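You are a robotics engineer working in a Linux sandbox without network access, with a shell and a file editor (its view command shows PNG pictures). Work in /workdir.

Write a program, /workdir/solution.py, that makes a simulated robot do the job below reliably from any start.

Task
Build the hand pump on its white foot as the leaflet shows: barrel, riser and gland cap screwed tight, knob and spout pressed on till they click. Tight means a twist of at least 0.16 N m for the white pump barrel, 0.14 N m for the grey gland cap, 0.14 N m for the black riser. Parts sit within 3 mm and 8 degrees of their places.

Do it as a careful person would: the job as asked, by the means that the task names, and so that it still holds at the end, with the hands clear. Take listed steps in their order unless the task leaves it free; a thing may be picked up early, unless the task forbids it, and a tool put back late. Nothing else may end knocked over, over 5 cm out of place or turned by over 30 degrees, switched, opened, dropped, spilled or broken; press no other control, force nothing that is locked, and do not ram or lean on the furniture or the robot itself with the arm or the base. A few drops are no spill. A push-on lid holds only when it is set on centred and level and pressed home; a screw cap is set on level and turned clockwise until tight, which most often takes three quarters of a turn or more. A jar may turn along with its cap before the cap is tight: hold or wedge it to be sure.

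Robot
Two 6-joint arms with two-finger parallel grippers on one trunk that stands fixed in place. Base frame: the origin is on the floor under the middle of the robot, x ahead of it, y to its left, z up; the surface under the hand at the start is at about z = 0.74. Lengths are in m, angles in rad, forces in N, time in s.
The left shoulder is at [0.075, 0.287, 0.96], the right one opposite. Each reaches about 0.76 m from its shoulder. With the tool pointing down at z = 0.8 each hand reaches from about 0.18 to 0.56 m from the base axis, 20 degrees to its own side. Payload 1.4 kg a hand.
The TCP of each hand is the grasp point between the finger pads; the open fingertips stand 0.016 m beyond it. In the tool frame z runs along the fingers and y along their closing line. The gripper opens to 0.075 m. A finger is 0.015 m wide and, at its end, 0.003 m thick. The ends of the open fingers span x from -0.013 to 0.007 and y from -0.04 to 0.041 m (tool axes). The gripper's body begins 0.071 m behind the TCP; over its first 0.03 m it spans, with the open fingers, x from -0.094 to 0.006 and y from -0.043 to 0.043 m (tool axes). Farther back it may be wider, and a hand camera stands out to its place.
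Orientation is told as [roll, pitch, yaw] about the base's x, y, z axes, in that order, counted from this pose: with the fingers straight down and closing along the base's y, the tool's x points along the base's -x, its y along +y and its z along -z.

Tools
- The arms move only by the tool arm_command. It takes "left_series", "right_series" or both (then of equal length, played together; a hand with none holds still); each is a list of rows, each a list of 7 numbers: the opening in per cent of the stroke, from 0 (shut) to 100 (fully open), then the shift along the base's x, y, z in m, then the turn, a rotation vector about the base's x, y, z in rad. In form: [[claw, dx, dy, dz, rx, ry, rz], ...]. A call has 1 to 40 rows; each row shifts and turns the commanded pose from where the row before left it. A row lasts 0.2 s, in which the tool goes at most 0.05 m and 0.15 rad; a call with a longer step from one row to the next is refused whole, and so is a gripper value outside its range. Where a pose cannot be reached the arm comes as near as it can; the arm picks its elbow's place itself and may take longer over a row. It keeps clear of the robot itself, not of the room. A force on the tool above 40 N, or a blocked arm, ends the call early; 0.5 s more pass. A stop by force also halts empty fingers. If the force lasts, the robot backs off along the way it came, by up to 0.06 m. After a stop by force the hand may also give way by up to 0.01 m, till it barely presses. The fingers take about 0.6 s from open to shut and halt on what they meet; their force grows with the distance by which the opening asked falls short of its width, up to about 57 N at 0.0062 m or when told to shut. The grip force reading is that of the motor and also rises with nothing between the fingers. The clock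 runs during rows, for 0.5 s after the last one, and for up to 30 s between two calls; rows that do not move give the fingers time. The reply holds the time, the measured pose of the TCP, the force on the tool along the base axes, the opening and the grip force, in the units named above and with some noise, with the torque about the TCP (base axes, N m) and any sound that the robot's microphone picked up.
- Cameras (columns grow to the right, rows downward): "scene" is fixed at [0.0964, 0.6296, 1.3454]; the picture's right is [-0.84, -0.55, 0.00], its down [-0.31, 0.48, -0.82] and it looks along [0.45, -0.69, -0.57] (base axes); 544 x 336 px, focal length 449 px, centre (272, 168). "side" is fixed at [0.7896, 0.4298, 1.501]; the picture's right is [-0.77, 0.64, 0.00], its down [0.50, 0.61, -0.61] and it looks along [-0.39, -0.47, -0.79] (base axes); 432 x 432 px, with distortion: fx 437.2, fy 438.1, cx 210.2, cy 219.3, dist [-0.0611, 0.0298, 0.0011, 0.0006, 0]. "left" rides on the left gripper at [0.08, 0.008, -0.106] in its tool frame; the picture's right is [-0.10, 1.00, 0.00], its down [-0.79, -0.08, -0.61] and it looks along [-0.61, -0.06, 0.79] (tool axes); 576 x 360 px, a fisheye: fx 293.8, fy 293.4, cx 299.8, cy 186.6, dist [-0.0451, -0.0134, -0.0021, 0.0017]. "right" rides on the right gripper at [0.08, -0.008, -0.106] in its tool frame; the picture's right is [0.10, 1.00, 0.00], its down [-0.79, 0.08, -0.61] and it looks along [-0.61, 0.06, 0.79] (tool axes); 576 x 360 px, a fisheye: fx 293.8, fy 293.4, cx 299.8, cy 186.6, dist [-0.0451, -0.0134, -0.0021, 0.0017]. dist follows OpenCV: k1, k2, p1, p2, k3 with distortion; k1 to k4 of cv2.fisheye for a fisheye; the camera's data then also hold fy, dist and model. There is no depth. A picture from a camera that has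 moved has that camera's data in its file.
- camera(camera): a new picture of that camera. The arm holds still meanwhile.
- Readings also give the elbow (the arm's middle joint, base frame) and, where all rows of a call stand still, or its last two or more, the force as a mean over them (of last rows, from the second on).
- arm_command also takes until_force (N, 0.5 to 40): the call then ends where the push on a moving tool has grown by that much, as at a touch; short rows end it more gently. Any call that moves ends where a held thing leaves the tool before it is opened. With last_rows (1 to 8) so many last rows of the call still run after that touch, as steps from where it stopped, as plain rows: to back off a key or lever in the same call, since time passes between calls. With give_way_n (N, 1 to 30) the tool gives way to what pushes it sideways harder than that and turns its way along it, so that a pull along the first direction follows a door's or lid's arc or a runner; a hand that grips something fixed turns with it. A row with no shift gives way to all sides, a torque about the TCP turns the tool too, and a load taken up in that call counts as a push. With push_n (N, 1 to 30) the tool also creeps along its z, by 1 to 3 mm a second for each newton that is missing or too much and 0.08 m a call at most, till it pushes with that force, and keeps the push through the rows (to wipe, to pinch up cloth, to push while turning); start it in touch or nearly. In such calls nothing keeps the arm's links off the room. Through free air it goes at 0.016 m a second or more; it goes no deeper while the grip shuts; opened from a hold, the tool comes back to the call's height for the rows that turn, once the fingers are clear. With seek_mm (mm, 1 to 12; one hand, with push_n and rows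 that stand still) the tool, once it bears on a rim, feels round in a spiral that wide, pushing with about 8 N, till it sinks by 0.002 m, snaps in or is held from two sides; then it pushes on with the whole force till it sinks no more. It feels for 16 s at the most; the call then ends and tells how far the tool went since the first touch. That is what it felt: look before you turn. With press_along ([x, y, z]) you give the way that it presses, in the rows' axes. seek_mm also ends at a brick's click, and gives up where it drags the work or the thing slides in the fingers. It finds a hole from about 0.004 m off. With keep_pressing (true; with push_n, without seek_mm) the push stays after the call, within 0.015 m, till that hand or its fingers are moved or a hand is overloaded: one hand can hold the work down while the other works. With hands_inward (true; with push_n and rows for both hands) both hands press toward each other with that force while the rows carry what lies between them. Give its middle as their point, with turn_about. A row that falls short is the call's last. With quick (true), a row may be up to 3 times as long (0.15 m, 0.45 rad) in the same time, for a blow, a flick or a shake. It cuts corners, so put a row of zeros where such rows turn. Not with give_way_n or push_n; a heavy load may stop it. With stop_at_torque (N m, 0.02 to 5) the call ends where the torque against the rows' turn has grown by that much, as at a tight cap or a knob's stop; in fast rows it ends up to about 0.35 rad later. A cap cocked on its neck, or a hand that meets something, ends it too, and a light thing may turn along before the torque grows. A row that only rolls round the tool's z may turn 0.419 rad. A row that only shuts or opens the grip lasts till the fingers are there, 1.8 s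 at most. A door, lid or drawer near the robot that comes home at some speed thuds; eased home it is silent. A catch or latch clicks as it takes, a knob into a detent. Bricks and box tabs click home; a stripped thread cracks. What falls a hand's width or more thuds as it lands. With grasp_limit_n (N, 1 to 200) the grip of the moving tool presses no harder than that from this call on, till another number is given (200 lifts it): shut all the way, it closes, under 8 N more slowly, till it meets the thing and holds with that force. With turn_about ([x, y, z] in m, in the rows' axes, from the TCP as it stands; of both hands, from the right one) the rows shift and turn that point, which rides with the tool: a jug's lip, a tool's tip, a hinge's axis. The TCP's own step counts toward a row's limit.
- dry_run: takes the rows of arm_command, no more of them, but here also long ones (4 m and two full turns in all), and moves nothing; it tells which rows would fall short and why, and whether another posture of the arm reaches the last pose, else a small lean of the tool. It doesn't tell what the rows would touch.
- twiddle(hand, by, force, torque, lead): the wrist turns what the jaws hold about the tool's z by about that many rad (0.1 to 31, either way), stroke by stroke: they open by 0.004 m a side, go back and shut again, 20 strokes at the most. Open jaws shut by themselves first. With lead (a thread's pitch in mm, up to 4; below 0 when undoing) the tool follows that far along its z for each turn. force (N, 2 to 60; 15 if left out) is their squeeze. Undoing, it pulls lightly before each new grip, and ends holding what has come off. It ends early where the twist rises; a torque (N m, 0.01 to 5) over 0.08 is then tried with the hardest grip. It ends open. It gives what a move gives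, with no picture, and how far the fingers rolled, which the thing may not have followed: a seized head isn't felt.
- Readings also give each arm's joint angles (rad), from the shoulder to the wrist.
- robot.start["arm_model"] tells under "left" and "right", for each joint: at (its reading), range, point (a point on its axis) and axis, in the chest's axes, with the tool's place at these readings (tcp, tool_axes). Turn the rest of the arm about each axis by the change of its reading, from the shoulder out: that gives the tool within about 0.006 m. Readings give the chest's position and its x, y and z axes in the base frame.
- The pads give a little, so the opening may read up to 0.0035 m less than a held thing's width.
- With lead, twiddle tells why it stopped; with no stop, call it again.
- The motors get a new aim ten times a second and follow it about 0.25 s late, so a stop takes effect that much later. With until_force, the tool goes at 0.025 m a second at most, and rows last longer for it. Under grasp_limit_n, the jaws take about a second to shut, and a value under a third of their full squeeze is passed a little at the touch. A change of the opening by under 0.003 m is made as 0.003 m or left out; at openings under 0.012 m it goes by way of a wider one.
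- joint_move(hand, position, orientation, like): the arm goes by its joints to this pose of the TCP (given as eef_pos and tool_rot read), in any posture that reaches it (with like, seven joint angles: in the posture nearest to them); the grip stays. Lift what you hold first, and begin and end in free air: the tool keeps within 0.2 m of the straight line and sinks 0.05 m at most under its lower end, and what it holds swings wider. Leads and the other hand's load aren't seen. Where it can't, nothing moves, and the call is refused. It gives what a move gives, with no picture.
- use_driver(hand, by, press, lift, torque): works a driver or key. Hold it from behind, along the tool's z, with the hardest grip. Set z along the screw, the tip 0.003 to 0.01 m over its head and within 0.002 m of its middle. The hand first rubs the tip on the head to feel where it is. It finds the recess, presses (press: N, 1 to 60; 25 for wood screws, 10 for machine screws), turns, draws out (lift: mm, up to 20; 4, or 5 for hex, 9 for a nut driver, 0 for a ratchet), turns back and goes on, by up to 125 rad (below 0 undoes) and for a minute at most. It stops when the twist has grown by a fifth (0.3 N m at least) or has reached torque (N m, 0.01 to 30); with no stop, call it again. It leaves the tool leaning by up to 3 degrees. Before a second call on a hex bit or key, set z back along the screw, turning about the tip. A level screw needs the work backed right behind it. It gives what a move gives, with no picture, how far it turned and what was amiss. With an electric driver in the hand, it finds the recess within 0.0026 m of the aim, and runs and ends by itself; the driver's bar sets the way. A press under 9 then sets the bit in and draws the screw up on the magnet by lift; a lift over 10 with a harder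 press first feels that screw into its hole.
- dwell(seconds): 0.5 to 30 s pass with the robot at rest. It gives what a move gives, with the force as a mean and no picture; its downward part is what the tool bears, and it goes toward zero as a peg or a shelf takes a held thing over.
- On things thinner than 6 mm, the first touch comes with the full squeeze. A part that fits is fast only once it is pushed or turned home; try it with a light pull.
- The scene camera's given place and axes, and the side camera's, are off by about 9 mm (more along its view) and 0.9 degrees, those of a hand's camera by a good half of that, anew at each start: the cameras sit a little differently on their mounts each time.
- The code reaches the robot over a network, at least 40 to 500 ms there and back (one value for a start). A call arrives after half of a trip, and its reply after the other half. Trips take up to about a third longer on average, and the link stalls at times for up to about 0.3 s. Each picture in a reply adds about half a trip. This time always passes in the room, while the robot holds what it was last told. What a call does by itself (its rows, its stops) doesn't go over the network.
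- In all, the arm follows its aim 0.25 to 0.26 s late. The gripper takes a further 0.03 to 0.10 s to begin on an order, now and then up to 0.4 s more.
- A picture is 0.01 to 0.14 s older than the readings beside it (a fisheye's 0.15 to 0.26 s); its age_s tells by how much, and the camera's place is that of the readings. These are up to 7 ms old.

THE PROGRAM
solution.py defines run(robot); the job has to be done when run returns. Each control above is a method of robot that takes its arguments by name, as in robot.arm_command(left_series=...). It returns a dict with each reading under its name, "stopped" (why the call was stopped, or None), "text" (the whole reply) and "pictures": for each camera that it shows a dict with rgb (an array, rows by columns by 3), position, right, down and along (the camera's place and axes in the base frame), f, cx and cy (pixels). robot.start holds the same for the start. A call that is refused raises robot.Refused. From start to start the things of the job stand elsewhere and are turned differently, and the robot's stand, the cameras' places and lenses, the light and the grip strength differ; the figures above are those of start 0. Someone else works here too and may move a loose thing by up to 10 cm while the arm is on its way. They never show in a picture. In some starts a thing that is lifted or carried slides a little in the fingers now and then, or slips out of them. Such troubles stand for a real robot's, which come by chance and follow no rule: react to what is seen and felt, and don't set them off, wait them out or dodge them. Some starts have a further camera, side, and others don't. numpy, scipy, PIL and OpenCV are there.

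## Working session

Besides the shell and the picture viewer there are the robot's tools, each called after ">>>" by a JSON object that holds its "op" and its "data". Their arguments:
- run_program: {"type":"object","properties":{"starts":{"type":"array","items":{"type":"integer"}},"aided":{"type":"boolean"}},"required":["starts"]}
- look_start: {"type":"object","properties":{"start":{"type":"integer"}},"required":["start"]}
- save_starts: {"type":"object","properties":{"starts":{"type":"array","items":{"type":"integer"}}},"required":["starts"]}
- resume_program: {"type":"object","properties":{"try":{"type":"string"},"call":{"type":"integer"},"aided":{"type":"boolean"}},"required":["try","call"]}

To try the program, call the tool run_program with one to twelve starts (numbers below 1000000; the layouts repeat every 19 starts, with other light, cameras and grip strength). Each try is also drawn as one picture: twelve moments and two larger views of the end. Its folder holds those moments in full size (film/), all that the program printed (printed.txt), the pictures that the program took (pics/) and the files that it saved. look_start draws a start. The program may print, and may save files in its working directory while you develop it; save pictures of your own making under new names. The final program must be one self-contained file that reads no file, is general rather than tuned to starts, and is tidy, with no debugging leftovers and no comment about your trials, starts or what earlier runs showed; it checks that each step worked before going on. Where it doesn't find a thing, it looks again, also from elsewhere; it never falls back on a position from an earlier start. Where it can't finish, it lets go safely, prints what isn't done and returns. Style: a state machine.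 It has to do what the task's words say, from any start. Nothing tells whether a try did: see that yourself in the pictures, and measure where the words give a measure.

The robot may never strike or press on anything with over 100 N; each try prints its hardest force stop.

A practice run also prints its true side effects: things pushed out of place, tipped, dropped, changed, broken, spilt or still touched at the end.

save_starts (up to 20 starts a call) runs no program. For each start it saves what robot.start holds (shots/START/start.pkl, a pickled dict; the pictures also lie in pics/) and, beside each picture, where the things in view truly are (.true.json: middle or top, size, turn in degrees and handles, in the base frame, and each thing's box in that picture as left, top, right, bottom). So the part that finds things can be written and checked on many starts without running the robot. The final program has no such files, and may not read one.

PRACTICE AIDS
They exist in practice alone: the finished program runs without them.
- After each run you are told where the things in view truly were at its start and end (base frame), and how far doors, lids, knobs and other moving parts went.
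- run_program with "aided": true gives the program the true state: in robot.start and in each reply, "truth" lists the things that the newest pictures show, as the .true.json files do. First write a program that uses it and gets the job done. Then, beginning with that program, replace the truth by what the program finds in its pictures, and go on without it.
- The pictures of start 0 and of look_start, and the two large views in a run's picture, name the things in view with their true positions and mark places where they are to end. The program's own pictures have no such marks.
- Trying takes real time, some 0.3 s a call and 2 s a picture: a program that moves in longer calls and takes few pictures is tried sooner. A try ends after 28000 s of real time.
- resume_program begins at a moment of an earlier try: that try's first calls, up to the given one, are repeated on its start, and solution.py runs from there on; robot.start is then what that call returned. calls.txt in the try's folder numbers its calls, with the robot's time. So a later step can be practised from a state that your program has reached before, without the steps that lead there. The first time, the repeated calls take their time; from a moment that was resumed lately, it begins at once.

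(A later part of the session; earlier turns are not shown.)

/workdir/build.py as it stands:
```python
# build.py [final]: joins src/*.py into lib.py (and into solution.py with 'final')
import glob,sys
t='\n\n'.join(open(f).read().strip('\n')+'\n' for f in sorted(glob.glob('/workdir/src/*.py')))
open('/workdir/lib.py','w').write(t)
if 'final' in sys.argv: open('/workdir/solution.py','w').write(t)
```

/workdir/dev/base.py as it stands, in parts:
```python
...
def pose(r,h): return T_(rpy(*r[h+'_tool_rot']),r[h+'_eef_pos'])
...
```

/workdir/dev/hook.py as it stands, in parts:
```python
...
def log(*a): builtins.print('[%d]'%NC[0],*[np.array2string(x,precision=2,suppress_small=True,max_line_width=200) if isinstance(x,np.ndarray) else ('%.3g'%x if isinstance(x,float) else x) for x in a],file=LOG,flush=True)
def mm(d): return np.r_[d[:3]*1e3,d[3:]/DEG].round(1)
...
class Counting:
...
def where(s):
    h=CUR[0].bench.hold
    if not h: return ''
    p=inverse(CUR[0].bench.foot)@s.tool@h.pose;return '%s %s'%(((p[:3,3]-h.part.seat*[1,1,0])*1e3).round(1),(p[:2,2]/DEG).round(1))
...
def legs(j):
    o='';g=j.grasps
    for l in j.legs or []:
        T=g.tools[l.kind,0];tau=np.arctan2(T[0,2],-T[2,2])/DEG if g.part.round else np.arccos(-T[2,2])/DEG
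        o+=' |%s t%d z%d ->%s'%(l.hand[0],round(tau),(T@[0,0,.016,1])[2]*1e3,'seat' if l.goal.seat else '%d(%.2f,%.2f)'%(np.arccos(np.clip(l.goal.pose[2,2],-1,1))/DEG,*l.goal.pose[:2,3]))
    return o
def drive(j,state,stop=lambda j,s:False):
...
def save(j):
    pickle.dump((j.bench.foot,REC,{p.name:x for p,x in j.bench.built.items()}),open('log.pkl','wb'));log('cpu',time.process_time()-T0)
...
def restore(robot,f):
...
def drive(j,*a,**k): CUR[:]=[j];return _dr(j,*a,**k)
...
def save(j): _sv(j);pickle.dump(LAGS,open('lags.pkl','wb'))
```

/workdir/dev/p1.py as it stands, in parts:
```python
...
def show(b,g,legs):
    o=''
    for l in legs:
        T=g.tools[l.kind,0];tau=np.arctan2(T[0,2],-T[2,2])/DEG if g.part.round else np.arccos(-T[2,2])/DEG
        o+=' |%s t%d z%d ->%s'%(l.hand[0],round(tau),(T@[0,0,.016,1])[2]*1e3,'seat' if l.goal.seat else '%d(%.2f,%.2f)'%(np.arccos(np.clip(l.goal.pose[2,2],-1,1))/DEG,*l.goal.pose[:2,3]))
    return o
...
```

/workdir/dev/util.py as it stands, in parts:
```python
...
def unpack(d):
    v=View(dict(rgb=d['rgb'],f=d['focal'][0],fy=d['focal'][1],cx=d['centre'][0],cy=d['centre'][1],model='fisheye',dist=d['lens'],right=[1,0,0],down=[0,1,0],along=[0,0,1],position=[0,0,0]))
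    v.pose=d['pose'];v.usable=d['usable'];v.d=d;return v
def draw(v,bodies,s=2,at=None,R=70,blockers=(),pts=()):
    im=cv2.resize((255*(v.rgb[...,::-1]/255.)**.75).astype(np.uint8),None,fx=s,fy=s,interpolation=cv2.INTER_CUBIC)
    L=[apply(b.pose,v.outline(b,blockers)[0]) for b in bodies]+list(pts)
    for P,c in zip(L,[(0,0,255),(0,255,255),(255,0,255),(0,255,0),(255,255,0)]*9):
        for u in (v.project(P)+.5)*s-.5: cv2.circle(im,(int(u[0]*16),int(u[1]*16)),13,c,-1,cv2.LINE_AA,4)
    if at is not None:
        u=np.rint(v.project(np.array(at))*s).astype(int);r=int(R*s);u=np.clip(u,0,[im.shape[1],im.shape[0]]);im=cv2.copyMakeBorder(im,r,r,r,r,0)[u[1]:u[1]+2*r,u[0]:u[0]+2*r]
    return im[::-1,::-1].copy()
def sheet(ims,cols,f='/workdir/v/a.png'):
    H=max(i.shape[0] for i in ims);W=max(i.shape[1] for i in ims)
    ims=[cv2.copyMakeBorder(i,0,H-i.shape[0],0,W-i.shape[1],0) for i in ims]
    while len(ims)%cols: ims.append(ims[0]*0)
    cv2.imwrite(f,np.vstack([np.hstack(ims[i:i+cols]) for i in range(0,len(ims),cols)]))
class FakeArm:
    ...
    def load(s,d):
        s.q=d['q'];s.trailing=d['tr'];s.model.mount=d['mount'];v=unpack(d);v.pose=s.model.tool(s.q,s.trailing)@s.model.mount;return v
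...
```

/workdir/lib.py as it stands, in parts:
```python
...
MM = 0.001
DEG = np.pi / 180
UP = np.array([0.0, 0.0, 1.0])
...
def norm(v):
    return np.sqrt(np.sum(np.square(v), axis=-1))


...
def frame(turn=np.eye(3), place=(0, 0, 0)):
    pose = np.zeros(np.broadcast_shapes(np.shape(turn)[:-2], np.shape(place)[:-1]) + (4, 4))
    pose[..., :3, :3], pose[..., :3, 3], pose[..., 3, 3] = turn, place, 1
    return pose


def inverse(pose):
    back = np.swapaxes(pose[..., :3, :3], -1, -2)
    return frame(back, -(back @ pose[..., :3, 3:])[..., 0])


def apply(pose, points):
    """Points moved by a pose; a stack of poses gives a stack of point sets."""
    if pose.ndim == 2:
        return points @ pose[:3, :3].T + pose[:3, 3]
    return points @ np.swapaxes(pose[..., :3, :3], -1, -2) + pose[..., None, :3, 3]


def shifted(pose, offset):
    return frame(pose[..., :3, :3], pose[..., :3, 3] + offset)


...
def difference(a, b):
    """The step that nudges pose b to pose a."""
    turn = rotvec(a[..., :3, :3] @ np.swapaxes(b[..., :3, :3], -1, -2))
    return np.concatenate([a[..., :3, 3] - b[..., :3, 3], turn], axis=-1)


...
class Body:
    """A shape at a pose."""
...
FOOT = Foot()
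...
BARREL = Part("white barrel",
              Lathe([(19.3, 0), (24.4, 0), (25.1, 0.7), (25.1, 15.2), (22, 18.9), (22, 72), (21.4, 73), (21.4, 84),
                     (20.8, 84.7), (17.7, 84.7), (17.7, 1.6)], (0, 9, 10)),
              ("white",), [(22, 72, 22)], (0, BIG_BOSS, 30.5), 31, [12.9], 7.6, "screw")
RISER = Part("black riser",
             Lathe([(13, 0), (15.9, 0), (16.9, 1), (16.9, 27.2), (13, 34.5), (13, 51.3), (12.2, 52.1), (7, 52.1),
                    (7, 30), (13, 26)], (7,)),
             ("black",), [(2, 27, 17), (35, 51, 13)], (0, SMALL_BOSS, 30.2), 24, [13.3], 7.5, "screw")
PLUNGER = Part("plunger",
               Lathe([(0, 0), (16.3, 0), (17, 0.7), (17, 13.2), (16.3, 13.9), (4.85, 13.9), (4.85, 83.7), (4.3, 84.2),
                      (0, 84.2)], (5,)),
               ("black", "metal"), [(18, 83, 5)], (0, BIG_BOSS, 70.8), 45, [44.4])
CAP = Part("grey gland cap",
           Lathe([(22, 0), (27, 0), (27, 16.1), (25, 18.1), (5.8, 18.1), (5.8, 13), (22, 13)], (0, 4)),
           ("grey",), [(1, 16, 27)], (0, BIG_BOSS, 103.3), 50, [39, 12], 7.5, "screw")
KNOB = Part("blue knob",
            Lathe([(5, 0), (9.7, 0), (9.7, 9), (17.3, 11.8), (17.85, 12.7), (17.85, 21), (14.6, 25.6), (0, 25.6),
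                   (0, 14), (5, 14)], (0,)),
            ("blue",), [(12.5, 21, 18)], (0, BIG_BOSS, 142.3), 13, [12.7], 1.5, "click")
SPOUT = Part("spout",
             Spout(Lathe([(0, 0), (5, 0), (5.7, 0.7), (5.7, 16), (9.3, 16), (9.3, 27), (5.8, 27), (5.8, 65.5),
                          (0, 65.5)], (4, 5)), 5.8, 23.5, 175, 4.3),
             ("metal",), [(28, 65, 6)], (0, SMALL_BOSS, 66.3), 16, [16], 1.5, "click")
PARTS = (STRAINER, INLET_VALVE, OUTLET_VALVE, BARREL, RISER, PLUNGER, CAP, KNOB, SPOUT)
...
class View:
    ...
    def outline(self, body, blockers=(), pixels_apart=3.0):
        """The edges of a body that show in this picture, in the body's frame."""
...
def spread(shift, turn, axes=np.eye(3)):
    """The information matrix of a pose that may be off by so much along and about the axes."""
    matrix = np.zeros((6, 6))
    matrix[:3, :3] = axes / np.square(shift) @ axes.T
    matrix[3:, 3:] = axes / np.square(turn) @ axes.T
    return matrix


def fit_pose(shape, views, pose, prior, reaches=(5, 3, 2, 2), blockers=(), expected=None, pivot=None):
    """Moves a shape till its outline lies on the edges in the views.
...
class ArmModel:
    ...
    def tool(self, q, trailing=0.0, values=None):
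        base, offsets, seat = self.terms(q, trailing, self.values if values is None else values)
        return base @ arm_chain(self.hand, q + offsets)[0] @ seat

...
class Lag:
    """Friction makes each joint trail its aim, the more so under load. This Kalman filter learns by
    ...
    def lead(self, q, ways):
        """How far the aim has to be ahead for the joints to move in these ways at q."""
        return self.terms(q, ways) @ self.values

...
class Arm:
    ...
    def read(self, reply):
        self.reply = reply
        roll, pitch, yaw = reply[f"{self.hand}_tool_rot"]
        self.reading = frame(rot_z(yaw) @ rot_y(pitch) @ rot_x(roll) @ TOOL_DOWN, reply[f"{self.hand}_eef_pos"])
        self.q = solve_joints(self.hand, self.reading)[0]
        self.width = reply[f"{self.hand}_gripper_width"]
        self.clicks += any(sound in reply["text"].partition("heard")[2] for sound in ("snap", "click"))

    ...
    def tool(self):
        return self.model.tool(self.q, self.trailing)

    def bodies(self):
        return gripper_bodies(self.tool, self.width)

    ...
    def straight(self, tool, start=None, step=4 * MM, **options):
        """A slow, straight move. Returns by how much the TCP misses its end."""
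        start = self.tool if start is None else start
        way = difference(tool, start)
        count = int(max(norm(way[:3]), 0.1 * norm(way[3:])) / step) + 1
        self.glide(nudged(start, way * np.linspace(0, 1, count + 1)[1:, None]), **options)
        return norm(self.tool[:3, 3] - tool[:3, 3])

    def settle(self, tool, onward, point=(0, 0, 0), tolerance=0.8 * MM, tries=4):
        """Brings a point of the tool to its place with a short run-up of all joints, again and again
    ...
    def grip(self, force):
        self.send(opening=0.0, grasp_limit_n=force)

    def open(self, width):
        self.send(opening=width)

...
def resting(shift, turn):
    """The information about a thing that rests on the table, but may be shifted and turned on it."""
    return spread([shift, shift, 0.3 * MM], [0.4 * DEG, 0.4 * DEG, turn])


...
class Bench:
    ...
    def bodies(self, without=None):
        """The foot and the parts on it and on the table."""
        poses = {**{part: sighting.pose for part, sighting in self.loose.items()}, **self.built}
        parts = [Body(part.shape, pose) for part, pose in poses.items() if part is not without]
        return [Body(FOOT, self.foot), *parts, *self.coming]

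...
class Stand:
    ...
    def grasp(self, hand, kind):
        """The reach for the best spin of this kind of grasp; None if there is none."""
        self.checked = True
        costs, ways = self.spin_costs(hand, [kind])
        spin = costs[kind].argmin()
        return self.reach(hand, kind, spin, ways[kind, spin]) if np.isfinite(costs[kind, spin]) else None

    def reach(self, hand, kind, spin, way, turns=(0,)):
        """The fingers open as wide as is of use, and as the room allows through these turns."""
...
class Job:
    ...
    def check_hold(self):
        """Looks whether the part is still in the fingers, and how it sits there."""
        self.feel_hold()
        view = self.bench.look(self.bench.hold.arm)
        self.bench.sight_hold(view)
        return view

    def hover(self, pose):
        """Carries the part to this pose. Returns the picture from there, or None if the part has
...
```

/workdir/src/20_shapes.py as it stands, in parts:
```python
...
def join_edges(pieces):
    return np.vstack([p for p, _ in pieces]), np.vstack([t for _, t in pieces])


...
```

>>> {"op": "resume_program", "data": {"try": "027_start0", "call": 697}}

```text
start 0: the program ran to its end; ended at 1945 s after 147 calls; force stops 0; side effects: none; picture: runs/028_start0/film.png
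truly, at the start (base frame, m): green strainer middle [0.4, 0.004, 0.751], turned -174.0 degrees; red inlet valve middle [0.641, -0.006, 0.751], turned 86.0 degrees; yellow outlet valve middle [0.353, -0.081, 0.751], turned 117.0 degrees; pump plunger middle [0.505, 0.302, 0.782], turned 104.0 degrees; white pump barrel middle [0.611, 0.179, 0.764], turned 178.0 degrees; black riser middle [0.603, 0.107, 0.757], turned 15.0 degrees; grey gland cap middle [0.37, 0.091, 0.749], turned 141.0 degrees; blue pump knob middle [0.383, 0.243, 0.753], turned 179.0 degrees; swivel spout middle [0.399, -0.29, 0.748], turned 17.0 degrees; black dust cap middle [0.405, -0.365, 0.75], turned -90.0 degrees; round charger middle [0.485, -0.37, 0.757], turned -90.0 degrees; red blade fuse middle [0.385, -0.447, 0.754], turned -90.0 degrees; battery voltmeter middle [0.56, -0.37, 0.754], turned -90.0 degrees; blue blade fuse middle [0.385, -0.495, 0.754], turned -90.0 degrees
truly, at the end (base frame, m): green strainer middle [0.49, 0.07, 0.781], turned -163.0 degrees; red inlet valve middle [0.49, 0.071, 0.79], turned 82.0 degrees; yellow outlet valve middle [0.489, -0.015, 0.782], turned 114.0 degrees; pump plunger middle [0.49, 0.07, 0.853], turned 71.0 degrees; white pump barrel middle [0.49, 0.07, 0.813], turned 61.0 degrees; black riser middle [0.49, -0.015, 0.796], turned -178.0 degrees; grey gland cap middle [0.49, 0.07, 0.852], turned 120.0 degrees; blue pump knob middle [0.49, 0.071, 0.896], turned 161.0 degrees; swivel spout middle [0.469, -0.016, 0.854], turned -88.0 degrees; red blade fuse middle [0.385, -0.447, 0.754], turned -90.0 degrees; black dust cap middle [0.405, -0.365, 0.75], turned -90.0 degrees; blue blade fuse middle [0.385, -0.495, 0.754], turned -90.0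 degrees; round charger middle [0.485, -0.37, 0.757], turned -90.0 degrees; orange blade fuse middle [0.385, -0.543, 0.754], turned -90.0 degrees; battery voltmeter middle [0.56, -0.37, 0.754], turned -90.0 degrees; switch panel fascia middle [0.52, -0.58, 0.782], turned -90.0 degrees
```

```bash
cd /workdir; cut -c1-500 runs/028_start0/log.txt | sed 's/  */ /g'
```

```text
[697] CK 7
[697] APPROACH knob |l t40 z11 ->seat
[704] grip 28 34.3 24.7
[706] hold 0.802 [-0. -0.2 -0.1 -0. 1. 0. ] foot True
[706] SET_IN knob |l t40 z11 ->seat
[708] hold 0.79 [-0.1 -0.1 0.2 -0.1 -0. 0.1] foot False
[708] lowest 2
[708] opening [-1.04 0.82]
[712] settle [-0.4 -0.2 0.7] [ -1.5 0.5 160.7] [-0.2 0.2]
[713] in [ -0.4 -0.1 151.4] [-0.5 0.2]
[715] push 4 [ -0.6 -0.3 142.5] [0. 0.1] [ 0.3 -1. 5.2]
[715] PRESS knob 
[716] grip 200 34.3 54.7
[717] push 10 [ -1.4 -0.7 139.6] [ 0.3 -0. ] [ 0.1 0.8 11.7]
[718] push 15 [ -4.2 0.9 139.1] [ 0.4 -0.1] [ 3.3 -0.4 13.4]
[719] STOP stopped in row 4 (left hand): the arm was blocked; the commanded pose is now the measured one
[719] push 20 [ -1.3 -0.7 142.3] [-0.4 -0. ] [0.8 0.4 2. ]
[719] _width: 0.048
right_finger_force: 0.0
right_joint angles: [-0.25, 0.155, 0.0, 1.613, 1.367, 1.58, -0.302]
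right_elbow: [0.119, -0.3149, 1.221]
left joints allow a turn about the tool's z of: [1.92, -2.094]
chest position: [0.0001, 0.0001, 0.9602]
chest axes: [[1.0, 0.0, 0.0], [0.0, 1.0, 0.0], [0.0, 0.0, 1.0]]
stops so far: 1
stopped in row 4 (left hand): the arm was blocked; the commanded pose is now the measured one
[719] ['stopped', 'text', 'time', 'left_eef_pos', 'left_tool_rot', 'left_force', 'left_mean force', 'left_torque', 'left_gripper_width', 'left_finger_force', 'left_joint angles', 'left_elbow', 'right_eef_pos', 'right_tool_rot', 'right_force', 'right_mean force', 'right_torque', 'right_gripper_width', 'right_finger_force', 'right_joint angles', 'right_elbow', "left joints allow a turn about the tool's z of", 'chest position', 'chest axes', 'stops so far', 'stopped in row 4 (left hand)', 'pictures
[720] STOP stopped in row 8 (left hand): the arm was blocked; the commanded pose is now the measured one
[720] SOUND heard: snap
[720] push 25 [ -1.7 -1.4 139.3] [ 0.7 -0.4] [-0.7 0.6 4.6]
[720] er_force: 0.0
right_joint angles: [-0.251, 0.155, 0.0, 1.613, 1.367, 1.58, -0.302]
right_elbow: [0.119, -0.3149, 1.221]
left joints allow a turn about the tool's z of: [1.92, -2.094]
chest position: [0.0, 0.0001, 0.9602]
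chest axes: [[1.0, 0.0001, 0.0001], [-0.0001, 1.0, 0.0], [-0.0001, 0.0, 1.0]]
heard: snap
stops so far: 2
stopped in row 8 (left hand): the arm was blocked; the commanded pose is now the measured one
[720] ['stopped', 'text', 'time', 'left_eef_pos', 'left_tool_rot', 'left_force', 'left_mean force', 'left_torque', 'left_gripper_width', 'left_finger_force', 'left_joint angles', 'left_elbow', 'right_eef_pos', 'right_tool_rot', 'right_force', 'right_mean force', 'right_torque', 'right_gripper_width', 'right_finger_force', 'right_joint angles', 'right_elbow', "left joints allow a turn about the tool's z of", 'chest position', 'chest axes', 'heard', 'stops so far', 'stopped in row 8 (left hand)', 
[723] lag [ -7. -18. -13. 1. 10. -2.] [ 1. -1. 1. 1. -1. -1.]
[723] straight [ -6.6 -2.5 -13.4]
[723] VERIFY knob 
[724] built 0.78 89 [ 0. 0.1 142.4] [ 0.8 -0.1] yaw -15
[724] CK 8
[724] APPROACH spout |r t80 z38 ->seat
[730] settle [-1.3 -0.3 -2.1] 
[733] lag [ 2. 2. 3. -13. 6. 2.] [-1. 1. 1. -1. 1. -1.]
[734] grip 28 10.9 27
[736] hold 0.531 [-0.4 -0.2 0.4 0.1 -0.6 2. ] foot True
[736] SET_IN spout |r t79 z35 ->seat
[737] lag [ 3. -0. 2. -4. -1. 14.] [ 1. 1. 1. -1. -1. -1.]
[738] hold 0.662 [ 0.8 -0.7 -1.4 -0.5 -0.2 0.1] foot False
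[738] lowest 2
[738] opening [ 0.55 -1.14]
[740] lag [ 1. -1. -3. 13. -3. 6.] [-1. 1. 1. -1. -1. -1.]
[741] settle [-0. -0.8 -1.6] [ 0.6 -1.9 85.7] [-0. -0.1]
[743] push 4 [ 2.2 -1.7 81.3] [-0.5 -0.2] [1.2 2.6 1.4]
[743] in [ 2.2 -1.7 81.3] [-0.5 -0.2]
[745] settle [0.5 0.5 1.1] [ 1. -0.5 88.4] [-0.3 0.1]
[747] push 4 [ 1.5 -0. 81. ] [-0.8 -0.4] [0.3 3. 1.8]
[747] in [ 1.5 -0. 81. ] [-0.8 -0.4]
[748] lag [ -0. -4. 8. -10. 2. 13.] [-1. 1. 1. -1. -1. -1.]
[749] settle [ 0.7 -0.3 1.5] [ 2.8 -0.4 88.8] [-0.3 0.1]
[751] push 4 [ 2.1 0.6 81.1] [-0.7 -0.4] [2.8 1.6 1.4]
[751] in [ 2.1 0.6 81.1] [-0.7 -0.4]
[752] lag [ 0. -3. -5. 33. -3. -18.] [-1. 1. 1. -1. -1. -1.]
[753] lag [ 0. -4. -4. 33. 0. -18.] [-1. 1. 1. -1. -1. -1.]
[754] lag [ 1. 1. -6. 24. -6. -14.] [-1. 1. 1. -1. -1. -1.]
[755] settle [-1.3 -1.8 -2.4] [-0.7 -1.3 84.9] [0.1 0.1]
[757] push 4 [-0.4 2. 79.6] [-0.5 -0.3] [-0.3 0.4 2.2]
[757] in [-0.4 2. 79.6] [-0.5 -0.3]
[758] lag [ 2. -2. -3. 26. 2. -13.] [-1. 1. 1. -1. -1. -1.]
[759] lag [ -2. 1. -5. 19. -6. -11.] [-1. 1. 1. -1. -1. -1.]
[759] settle [ 0.5 -0. -0.2] [-0.4 -0.3 87.1] [-0.3 -0. ]
[761] push 4 [-1.9 -1. 81.3] [-0.4 -0.5] [2.9 1.8 1.8]
[761] in [-1.9 -1. 81.3] [-0.4 -0.5]
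[762] lag [ 0. -1. 9. -14. 0. 9.] [-1. 1. 1. -1. -1. -1.]
[763] settle [ 0.9 -0.3 0.9] [ 0.1 -2.3 88.2] [-0.2 -0. ]
[765] push 4 [ 0.5 -2.1 81.2] [-0.7 -0.6] [3.5 2.5 2.4]
[765] in [ 0.5 -2.1 81.2] [-0.7 -0.6]
[766] lag [ 1. -1. 7. -18. 1. 14.] [-1. 1. 1. -1. -1. -1.]
[767] settle [ 0.6 -0.6 -0. ] [ 1.3 -3.4 87.3] [-0.1 0. ]
[769] push 4 [ 0.1 -1.8 81.2] [-0.4 -0. ] [2.1 1.3 1.6]
[769] in [ 0.1 -1.8 81.2] [-0.4 -0. ]
[771] lag [-1. -1. -0. 14. -5. -8.] [-1. 1. 1. -1. -1. -1.]
[772] lag [ 2. 2. 6. -18. 1. 13.] [-1. 1. 1. -1. -1. -1.]
[773] settle [ 0.4 -0.3 -0.2] [ 2.6 -2.1 87.1] [-0.4 -0.1]
[775] push 4 [ 2.5 -0.6 81.5] [-0.6 -0.4] [1.1 2.7 1.7]
[775] in [ 2.5 -0.6 81.5] [-0.6 -0.4]
[777] lag [ -4. 4. -9. 26. -5. -19.] [-1. 1. 1. -1. -1. -1.]
[777] settle [-0.2 0.9 0.5] [ 3.5 1. 87.8] [-0.1 -0.2]
[779] push 4 [ 1. 1.9 78.9] [ 0.3 -0.6] [0.3 3. 1.8]
[779] in [ 1. 1.9 78.9] [ 0.3 -0.6]
[781] push 4 [ 0.2 2.9 67. ] [-0.5 -0.6] [-1.2 -1.1 6.2]
[781] PRESS spout 
[782] grip 200 10.5 50.3
[783] push 10 [ 0.4 2.9 64.4] [-0.8 -0.6] [-1.1 -0.7 10.6]
[784] push 15 [-0.5 2.8 64.2] [-0.3 -0.5] [ 3.1 -0.4 11.1]
[785] SOUND heard: snap
[785] push 20 [-1.6 2. 62.3] [0.9 0.2] [ 2.3 2.6 13.9]
[788] straight [-1.9 2.3 -2.3]
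[788] VERIFY spout 
[789] built 0.69 114 [-0. -0.4 66.3] [0.2 0.4] yaw 178
[790] lag [-1. -0. 0. 12. -1. -1.] [ 1. 1. -1. -1. 1. 1.]
[791] built 0.56 253 [-0.2 -0. 66.3] [0.3 0.5] yaw -180
[793] lag [ -2. 26. -56. 29. 0. 0.] [ 1. 1. -1. -1. 1. 1.]
[796] lag [ 1. 19. -42. 15. -0. -3.] [-1. -1. 1. -1. -1. -1.]
[797] lag [ 4. 24. -10. 21. -4. 7.] [-1. -1. 1. -1. -1. -1.]
[798] lag [ 4. 8. -17. 4. -2. 7.] [-1. -1. 1. -1. -1. -1.]
[799] settle [ 0.9 0.9 -1.7] 
[800] lag [ -0. -10. 18. -15. -5. -4.] [-1. 1. 1. -1. -1. -1.]
[800] stroke left tilt 10 arc -105 w 54 op 75 z 123
[801] grip 200 53 56.8
[815] tw 110 81 120 162 115 53 127 202 113 72 126 166 130 77
[818] lag [ 3. -7. 16. -4. -3. -0.] [ 1. 1. -1. 1. 1. 1.]
[818] straight [ 1.2 -1.7 2.6]
[820] lag [ 2. -12. 21. -1. -3. 11.] [ 1. 1. -1. -1. -1. -1.]
[824] lag [ 0. 6. -23. 20. -0. -9.] [ 1. -1. 1. -1. -1. 1.]
[824] settle [-1. -0. -1.3] 
[825] stroke right tilt 70 arc -15 w 26 op 49 z 74
[826] grip 200 25 56.5
[840] tw 37 49 51 66 52 48 49 43 48 40 54 42 43 43
[844] cpu 16.4
```

```bash
cd /workdir; cat > dev/show.py <<'E'
# show.py run call[,call..] [R] [scale]: pictures with the model's outlines
from util import *
foot,REC,built=pickle.load(open(glob.glob('/workdir/runs/%s_*/log.pkl'%sys.argv[1] if '_' not in sys.argv[1] else '/workdir/runs/%s/log.pkl'%sys.argv[1])[0],'rb'))
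by={p.name:p for p in PARTS};ims=[];s=float(sys.argv[4]) if len(sys.argv)>4 else 1.3
for n in map(int,sys.argv[2].split(',')):
    d=min(REC,key=lambda d:abs(d['n']-n));v=unpack(d);B=[Body(FOOT,foot)]+[Body(by[k].shape,x) for k,x in d.get('things',built).items() if not d['hold'] or k!=d['hold'][0]]
    at=None
    if d['hold']:
        p=by[d['hold'][0]];B.insert(0,Body(p.shape,v.pose@inverse(d['mount'])@d['hold'][1]));at=apply(B[0].pose,p.shape.middle*.5)
    print(d['n'],d['hand'],d['q'].round(2),d['ok'])
    R=int(sys.argv[3]) if len(sys.argv)>3 else 0
    L=[apply(b.pose,v.outline(b,[c for c in B if c is not b])[0]) for b in B]
    ims.append(draw(v,[],s,at if R else None,R,pts=L))
sheet(ims,2 if len(ims)>1 else 1)
E
python dev/show.py 028 736,738 150 2
```

```text
736 right [ 0.04  0.81  1.5   1.07  1.65 -0.23] True
738 right [ 0.26  0.7   1.8  -0.29  0.31 -0.7 ] False
```

View /workdir/v/a.png

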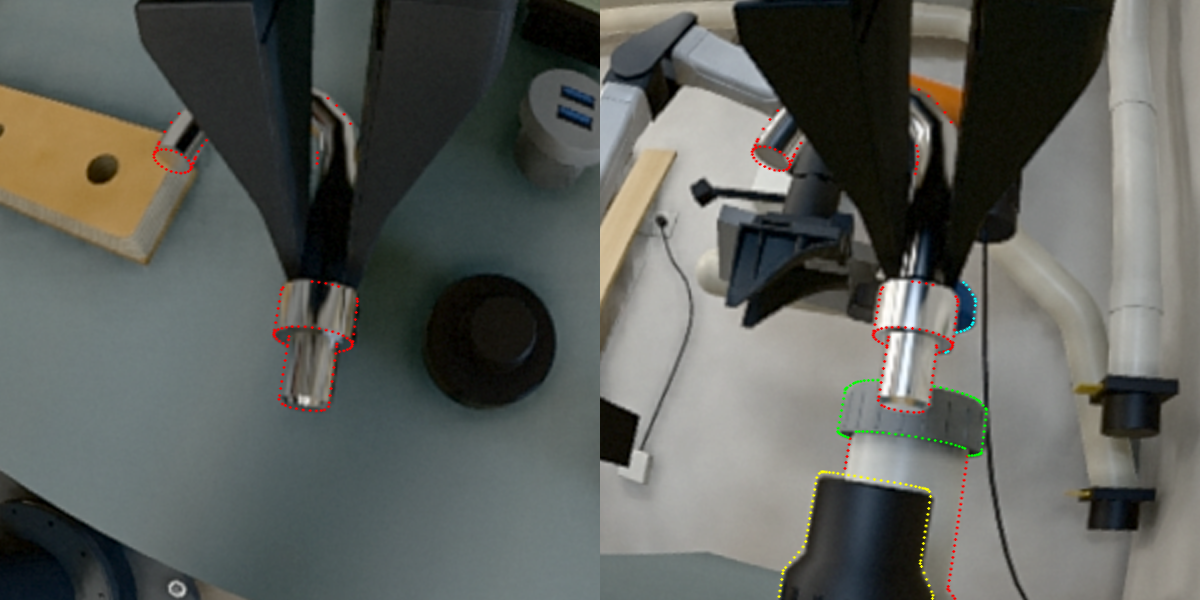

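```bash
cd /workdir; cat > solution.py <<'E'
import sys;sys.path.insert(0,'/workdir/dev')
from hook import *
import hook
_l=Lag.learn
def l(s,q,ways,lead):
    e=(lead-s.lead(q,ways))*1e3
    if abs(e).max()>12: log('   lag',e.round(),ways)
    _l(s,q,ways,lead)
Lag.learn=l
def sync(arm):
    h=arm.hand;r=arm.reply;pose=arm.reading;q=arm.q;t=r['time']
    try: arm.read(arm.robot.joint_move(hand=h,position=list(r[h+'_eef_pos']),orientation=list(r[h+'_tool_rot']),like=list(r[h+'_joint angles'])))
    except Exception as e: log('refused',e);return
    log('  sync',mm(difference(arm.reading,pose)),arm.reply['time']-t,arm.width*1e3,arm.reply['text'].split('\n')[-1][:200])
    arm.aim,arm.command=q,pose;arm.lag.values[12:18]=0
def run(robot):
    j=restore(Counting(robot),'/workdir/runs/028_start0/8.ck');b=j.bench
    drive(j,j.next_part,lambda j,s:s.__name__=='set_in')
    hold,part=b.hold,j.part;arm=hold.arm;reach=j.legs[0].goal.grasp(arm.hand,0)
    seat=frame((reach.tool@hold.pose)[:3,:3],apply(b.foot,part.seat));j.hover(shifted(seat,34*MM*UP));tool=seat@inverse(hold.pose)
    log('offsets',arm.lag.values[12:18]*1e3);sync(arm);arm.grip(200)
    for d in ((0,-2),(4,2.5),(-4,0),(0,7),(3,-2)):
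        above=arm.settle(shifted(tool,np.array([*d,21])*MM),-UP,hold.pose[:3,3],tries=2)
        arm.straight(shifted(above,-7*MM*UP),start=above,free=False);log('  at',where(arm));t=arm.reply['time']
        arm.read(arm.robot.arm_command(**{arm.hand+'_series':[[0,0,0,0,0,0,0]]*3},push_n=9,seek_mm=8,press_along=[0,0,-1]))
        log('  seek',where(arm),arm.reply['time']-t,np.array(arm.reply[arm.hand+'_force']),arm.reply['stopped'],'|',arm.reply['text'].split('\n')[-1][:300])
        sync(arm)
        arm.straight(shifted(arm.tool,22*MM*UP),free=False);arm.straight(shifted(tool,34*MM*UP));j.check_hold()
    save(j)
E
```

```text
(no output)
```

>>> {"op": "resume_program", "data": {"try": "028_start0", "call": 724}}

```text
start 0: the program ran to its end; ended at 1853 s after 54 calls; force stops 0; side effects: pump spout is still touched; picture: runs/029_start0/film.png
truly, at the start (base frame, m): green strainer middle [0.4, 0.004, 0.751], turned -174.0 degrees; red inlet valve middle [0.641, -0.006, 0.751], turned 86.0 degrees; yellow outlet valve middle [0.353, -0.081, 0.751], turned 117.0 degrees; pump plunger middle [0.505, 0.302, 0.782], turned 104.0 degrees; white pump barrel middle [0.611, 0.179, 0.764], turned 178.0 degrees; black riser middle [0.603, 0.107, 0.757], turned 15.0 degrees; grey gland cap middle [0.37, 0.091, 0.749], turned 141.0 degrees; blue pump knob middle [0.383, 0.243, 0.753], turned 179.0 degrees; swivel spout middle [0.399, -0.29, 0.748], turned 17.0 degrees; black dust cap middle [0.405, -0.365, 0.75], turned -90.0 degrees; round charger middle [0.485, -0.37, 0.757], turned -90.0 degrees; red blade fuse middle [0.385, -0.447, 0.754], turned -90.0 degrees; battery voltmeter middle [0.56, -0.37, 0.754], turned -90.0 degrees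; blue blade fuse middle [0.385, -0.495, 0.754], turned -90.0 degrees
truly, at the end (base frame, m): pump plunger middle [0.49, 0.07, 0.853], turned 71.0 degrees; white pump barrel middle [0.49, 0.07, 0.813], turned 61.0 degrees; black riser middle [0.49, -0.015, 0.796], turned -178.0 degrees; grey gland cap middle [0.49, 0.07, 0.852], turned 120.0 degrees; blue pump knob middle [0.49, 0.07, 0.896], turned 161.0 degrees; swivel spout middle [0.469, -0.023, 0.886], turned -95.0 degrees; leaflet middle [0.791, 0.027, 0.873], turned -92.0 degrees; round charger middle [0.485, -0.37, 0.757], turned -90.0 degrees; black dust cap middle [0.405, -0.365, 0.75], turned -90.0 degrees; battery voltmeter middle [0.56, -0.37, 0.754], turned -90.0 degrees; red blade fuse middle [0.385, -0.447, 0.754], turned -90.0 degrees
```

```bash
cd /workdir; cut -c1-400 runs/029_start0/log.txt | sed 's/  */ /g'
```

```text
[724] CK 8
[724] APPROACH spout |r t80 z38 ->seat
[731] lag [ 3. 1. 5. -13. -0. 5.] [-1. 1. 1. -1. 1. -1.]
[732] grip 28 10.9 27.1
[733] straight [-1.7 -1.1 -1.9]
[734] hold 0.513 [-0.9 -0. 1.7 -2.5 1.5 1.8] foot True
[735] lag [-0. -3. -6. 20. -3. 7.] [ 1. 1. 1. -1. -1. -1.]
[736] hold 0.612 [ 0.1 -0.8 0.3 -2.7 0.5 -0.3] foot False
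[736] offsets [-0.3 -0.62 0.75 -0.66 0.54 2.29]
[737] sync [ 0.4 -0.5 0.4 -0. 0. -0.1] 1.3 10.9 stops so far: 2
[738] grip 200 10.5 50.5
[740] settle [1.7 0.1 0.7] [ 1.8 -1.8 88. ] [-0. -0.1]
[741] at [ 1. -2.3 83.1] [-0.5 -0.3]
[742] seek [ 1.1 6.5 78.2] [-10.8 -4.6] 18.2 [-4.9 -6.4 11.4] None | stops so far: 2
[743] sync [ 0.1 -0.4 2.7 0.2 -0.4 0.4] 0.9 10.5 stops so far: 2
[745] straight [-0.2 -2.7 -2.7]
[746] hold 0.632 [ 0. -0.1 -1. 2. -4.8 0.4] foot False
[748] settle [ 1.8 -0.9 -0.7] [ 6.1 5.1 86.9] [-0.8 -4.8]
[749] at [ 5.5 5.7 83.1] [-1.3 -5.2]
[750] seek [10.2 16.2 80.5] [-10.9 -9.2] 18.1 [-3.4 -4.8 8.6] None | stops so far: 2
[751] sync [ 0.7 -0.9 2.4 0.1 -0.4 0.2] 0.9 10.5 stops so far: 2
[754] hold 0.625 [ 0.5 -0.1 -1.3 2.1 -2.1 0.9] foot False
[756] settle [-0.7 -0.5 -0.2] [-4.5 2.6 87.2] [-0. -7.3]
[757] at [-3.6 3.1 83.1] [-1. -7.4]
[758] seek [ 1.4 7.3 69.9] [ -5.3 -10.8] 18.5 [-3.6 -3.8 10.1] None | stops so far: 2
[759] sync [-0.5 -0.3 2.2 0.2 -0.1 0.3] 0.8 10.5 stops so far: 2
[762] hold 0.7 [ 0.1 -0. -0.6 2.1 2.9 0.5] foot False
[764] settle [ 1.1 -0.7 0.1] [ 0.7 6.3 87.3] [-0.3 -4.3]
[765] at [ 0.8 5. 81. ] [ 0.3 -4.2]
[766] STOP stopped in row 3 (right hand): it sank and bears again, or is held from two sides; the commanded pose is now the measured one
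[766] seek [ 1.8 5.9 67.6] [-2.9 -8.6] 11.8 [-0.3 0. 3.1] stopped in row 3 (right hand): it sank and bears again, or is held from two sides; the commanded pose is now the measured one | stopped in row 3 (right hand): it sank and bears again, or is held from two sides; the commanded pose is now the measured one
[767] sync [-0.4 0.5 0.3 0. -0. 0.1] 0.8 10.5 stops so far: 2
[769] straight [ 0.8 -2.4 0.6]
[770] hold 0.594 [-0.4 0.2 0.3 1.3 4.1 -0. ] foot False
[771] lag [ -2. 0. -10. 19. -9. -6.] [-1. 1. 1. -1. -1. -1.]
[772] settle [ 0.4 -0.4 -0.5] [ 3.3 -5.9 87. ] [ 0.1 -0. ]
[773] at [ 3.4 -5.7 82.6] [-0.5 -0.8]
[774] seek [ 8.5 3.6 79.8] [-7.5 -4.2] 18.1 [-4.9 -4. 9.5] None | stops so far: 2
[775] sync [ 0.3 -0.5 2.4 0.1 -0.3 0.3] 0.9 10.5 stops so far: 2
[777] lag [ 0. -4. -4. 15. -1. -5.] [ 1. -1. -1. 1. 1. -1.]
[777] straight [ 0.6 -2.5 -1.2]
[778] hold 0.668 [-0.1 -0.1 -0.1 -0.2 0.1 0.1] foot False
[778] cpu 8.02
```

```bash
cd /workdir; cat > dev/t.py <<'E'
from util import *
foot,REC,built=pickle.load(open('/workdir/runs/029_start0/log.pkl','rb'))
for d in REC[-7:]:
    if d['hold']:
        P=inverse(foot)@d['pose']@inverse(d['mount'])@d['hold'][1];print(d['n'],(P[:3,3]-SPOUT.seat)*1e3,(apply(P,np.array([.0205,0,.048]))-SPOUT.seat)*1e3,P[:2,2]/DEG,np.arctan2(P[1,0],P[0,0])/DEG,d['hold'][1][:3,3]*1e3)
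print(foot,SPOUT.height)
E
python dev/t.py; python dev/show.py 029 778 0 1.6
```

```text
734 [-131.1248 -304.8179  -15.5755] [ -89.7205 -273.4209  -20.4919] [55.3075 13.7256] 103.91571575898165 [36.1378  1.9902 21.8874]
736 [ 3.5906 -1.2394 33.3026] [-17.6863  -1.573   80.9621] [-0.9511  0.606 ] -177.647503805065 [36.3078  1.3002 22.0225]
746 [ 0.3926  0.4004 31.7113] [-20.4757  -3.0056  79.4309] [-0.4532 -4.8729] 178.10919206717227 [35.4981  1.1733 25.081 ]
754 [-1.5591  3.7771 32.9275] [-22.029   -0.8599  80.7159] [-0.0161 -7.1181] 176.29053796362598 [35.6361  1.3906 25.374 ]
762 [-0.0695 -0.6209 33.3304] [-20.3738  -2.1014  81.3907] [ 0.0876 -4.4257] 173.76279763803782 [36.3791  1.3606 21.9822]
770 [ 0.7146 -5.9555 34.8229] [-19.5501  -3.4826  82.8591] [ 0.0472 -0.4214] 172.07647517981093 [36.6201  1.3233 18.3559]
778 [ 0.4009 -6.1688 33.16  ] [-19.7015  -3.7645  81.2678] [ 0.2497 -0.4375] 172.23200613779426 [36.5796  1.3374 18.1834]
778 right [ 0.26  0.69  1.97 -0.71  0.37 -0.42] FalseTraceback (most recent call last):
  File "/workdir/dev/t.py", line 6, in <module>
    print(foot,SPOUT.height)
               ^^^^^^^^^^^^
AttributeError: 'Part' object has no attribute 'height'
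```

View /workdir/v/a.png

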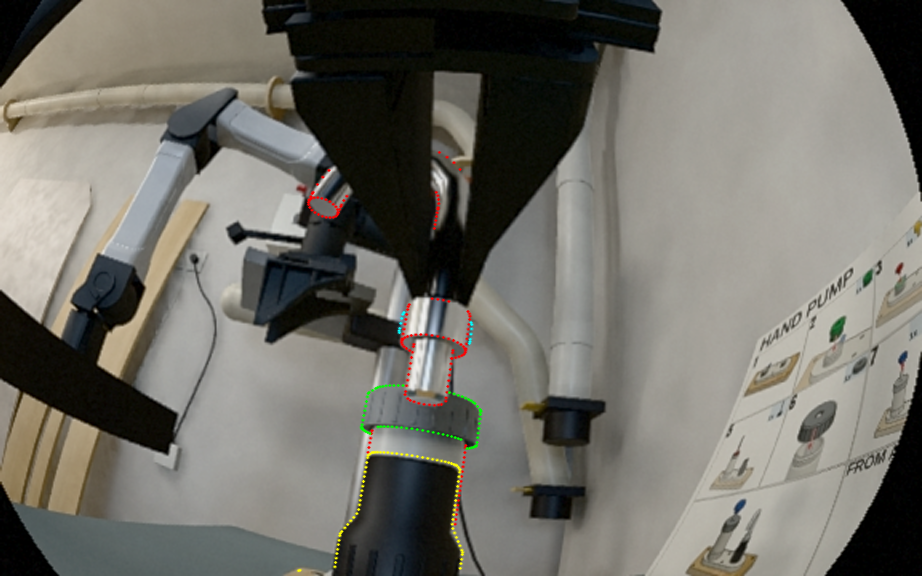

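```bash
cd /workdir; cat >> src/20_shapes.py <<'E'


class Group:
    """Bodies that belong together, as one shape."""

    def __init__(self, bodies):
        self.bodies, self.middle = bodies, bodies[0].shape.middle
        self.bound = max(norm(apply(body.pose, body.shape.middle) - self.middle) + body.shape.bound for body in bodies)

    def distance(self, points):
        return np.min([body.distance(points) for body in self.bodies], axis=0)

    def edges(self, eye, spacing):
        pieces = []
        for body in self.bodies:
            points, tangents = body.shape.edges(apply(inverse(body.pose), eye), spacing)
            pieces.append((apply(body.pose, points), tangents @ body.pose[:3, :3].T))
        return join_edges(pieces)
E
python build.py; cat > dev/t.py <<'E'
from util import *
G=Group([Body(FOOT,frame())]+[Body(p.shape,frame(place=p.seat)) for p in (BARREL,RISER,CAP)])
for run in ('028','029'):
  foot,REC,built=pickle.load(open(f'/workdir/runs/{run}_start0/log.pkl','rb'))
  for d in REC:
    if run=='029' and not d['hold']: continue
    v=unpack(d);B=[Body(p.shape,built[p.name]) for p in (PLUNGER,KNOB,SPOUT) if p.name in built and d['n']>(724 if p is KNOB else 785 if p is SPOUT else 0)]
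    if d['hold']: B.append(Body({p.name:p for p in PARTS}[d['hold'][0]].shape,v.pose@inverse(d['mount'])@d['hold'][1]))
    f=fit_pose(G,[v],foot,spread(4*MM,1*DEG),(5,4,3,2,2),B,foot,v.eye)
    if f.information is None: continue
    seen=foot@inverse(f.pose)@v.pose;tcp=inverse(d['mount']);e=difference(seen@tcp,v.pose@tcp)
    print(d['n'],d['hand'][0],d['ok'],'%.2f %d'%(f.support,f.count),(e[:3]*1e3).round(1),(e[3:]/DEG).round(1),'sd',(np.sqrt(np.diag(4*np.linalg.inv(f.information+spread(.05,.2))))[:3]*1e3).round(1),'doubt',(np.sqrt(np.diag(d['doubt']))[:3]*1e3).round(1))
E
python dev/t.py
```

```text
699 l True 0.75 232 [-3.1  1.2  0.8] [ 0.1 -0.1  0.3] sd [5.5 3.4 3.8] doubt [1.  0.9 1. ]
702 l True 0.77 221 [-3.2  1.5  1.1] [0.1 0.1 0.3] sd [5.5 3.1 4.6] doubt [1.  0.9 0.9]
706 l True 0.75 340 [-1.6  0.5  0.2] [ 0.  -0.2  0.2] sd [2.6 1.8 2.2] doubt [1.  0.9 0.9]
708 l False 0.70 206 [-0.4 -0.6  0.4] [-0.  -0.5 -0.3] sd [1.3 1.1 1.6] doubt [0.7 0.7 0.7]
724 l True 0.73 405 [-0.3 -0.1  0.3] [ 0.  -0.1 -0.1] sd [1.1 0.9 0.9] doubt [0.8 0.8 0.9]
727 r True 0.75 186 [ 0.3  0.2 -0.7] [ 0.1 -0.   0. ] sd [4.1 2.6 4.1] doubt [1.1 1.  1.1]
732 r True 0.76 125 [ 0.8  0.1 -0.1] [0.1 0.2 0.1] sd [8.  4.  7.3] doubt [1.1 1.  1.1]
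736 r True 0.75 144 [-0.3  0.  -0.2] [ 0.1  0.2 -0.1] sd [5.2 3.7 6. ] doubt [1.1 1.  1.1]
738 r False 0.68 215 [-1.4 -0.2  0.8] [-0.  -0.7 -0.3] sd [0.7 1.3 0.6] doubt [0.8 0.9 0.8]
789 r True 0.65 369 [-0.8 -0.6  0.1] [-0.  -0.2 -0.3] sd [0.8 0.9 0.7] doubt [0.9 0.9 0.8]
791 r True 0.73 340 [-0.3 -0.4  0.6] [ 0.  -0.1  0.1] sd [1.5 1.5 1.3] doubt [0.9 0.9 0.9]
794 l True 0.73 372 [-0.5  0.2  0.5] [-0.1 -0.1 -0.1] sd [1.  1.  0.7] doubt [0.9 0.9 0.8]
821 r True 0.72 469 [-0.3 -0.8  0.3] [ 0.1 -0.2 -0.2] sd [0.6 0.5 0.5] doubt [0.8 0.8 0.7]
734 r True 0.77 140 [-0.6  0.4  0.5] [ 0.   0.2 -0.1] sd [5.8 4.2 6.8] doubt [1.1 1.  1.1]
736 r False 0.64 213 [-1.4  0.1  0.7] [-0.  -0.7 -0.2] sd [0.6 1.3 0.6] doubt [0.8 0.9 0.9]
746 r False 0.70 229 [-0.5 -0.5  0.4] [-0.2 -0.5 -0.3] sd [0.5 1.1 0.6] doubt [0.9 0.9 0.9]
754 r False 0.72 208 [ 0.4 -0.4  0.2] [-0.1  0.1  0.2] sd [0.6 1.2 0.6] doubt [0.9 0.9 0.9]
762 r False 0.68 210 [-0.3 -0.2  0.5] [-0.2 -0.6 -0.4] sd [0.6 1.2 0.6] doubt [0.9 0.9 0.9]
770 r False 0.70 206 [-0.8 -0.1  0.6] [-0.1 -0.6 -0.4] sd [0.6 1.2 0.6] doubt [0.9 0.9 0.9]
778 r False 0.70 215 [-0.4 -0.3  0.4] [-0.3 -0.4 -0.3] sd [0.6 1.2 0.6] doubt [0.9 0.9 0.9]
```

```bash
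cd /workdir; cat > dev/t.py <<'E'
from util import *
foot,REC,built=pickle.load(open('/workdir/runs/028_start0/log.pkl','rb'));ims=[]
R={d['n']:d for d in REC}
for n,R_ in ((789,50),(821,50),(732,50),(738,50)):
    d=R[n];v=unpack(d)
    if n>780: P=fit_pose(SPOUT.shape,[v],built[SPOUT.name],spread(.7*MM,1*DEG),(3,2,2),[Body(RISER.shape,built[RISER.name])]).pose
    elif d['hold']: P=v.pose@inverse(d['mount'])@d['hold'][1]
    else:
        e=R[736];j=pickle.load(open('/workdir/runs/028_start0/8.ck','rb'))[0];P=[s.pose for p,s in j.bench.loose.items() if p.name=='spout'][0];P=fit_pose(SPOUT.shape,[v],P,resting(2*MM,2*DEG),(5,3,2,2)).pose
    print(n,norm(v.eye-apply(P,UP*.02)))
    ims.append(draw(v,[Body(SPOUT.shape,P)],5,apply(P,UP*.02),R_))
sheet(ims,2)
E
python dev/t.py; python -c "
import json
for t in json.load(open('/workdir/shots/0/pics/000_scene.true.json' if 0 else __import__('glob').glob('/workdir/shots/0/**/*scene*.true.json',recursive=True)[0])):
    if isinstance(t,dict) and 'spout' in str(t): print(t)"
```

```text
789 0.18696271400177183
821 0.18981379920651545
732 0.1628912973562611
738 0.13800552094864788
```

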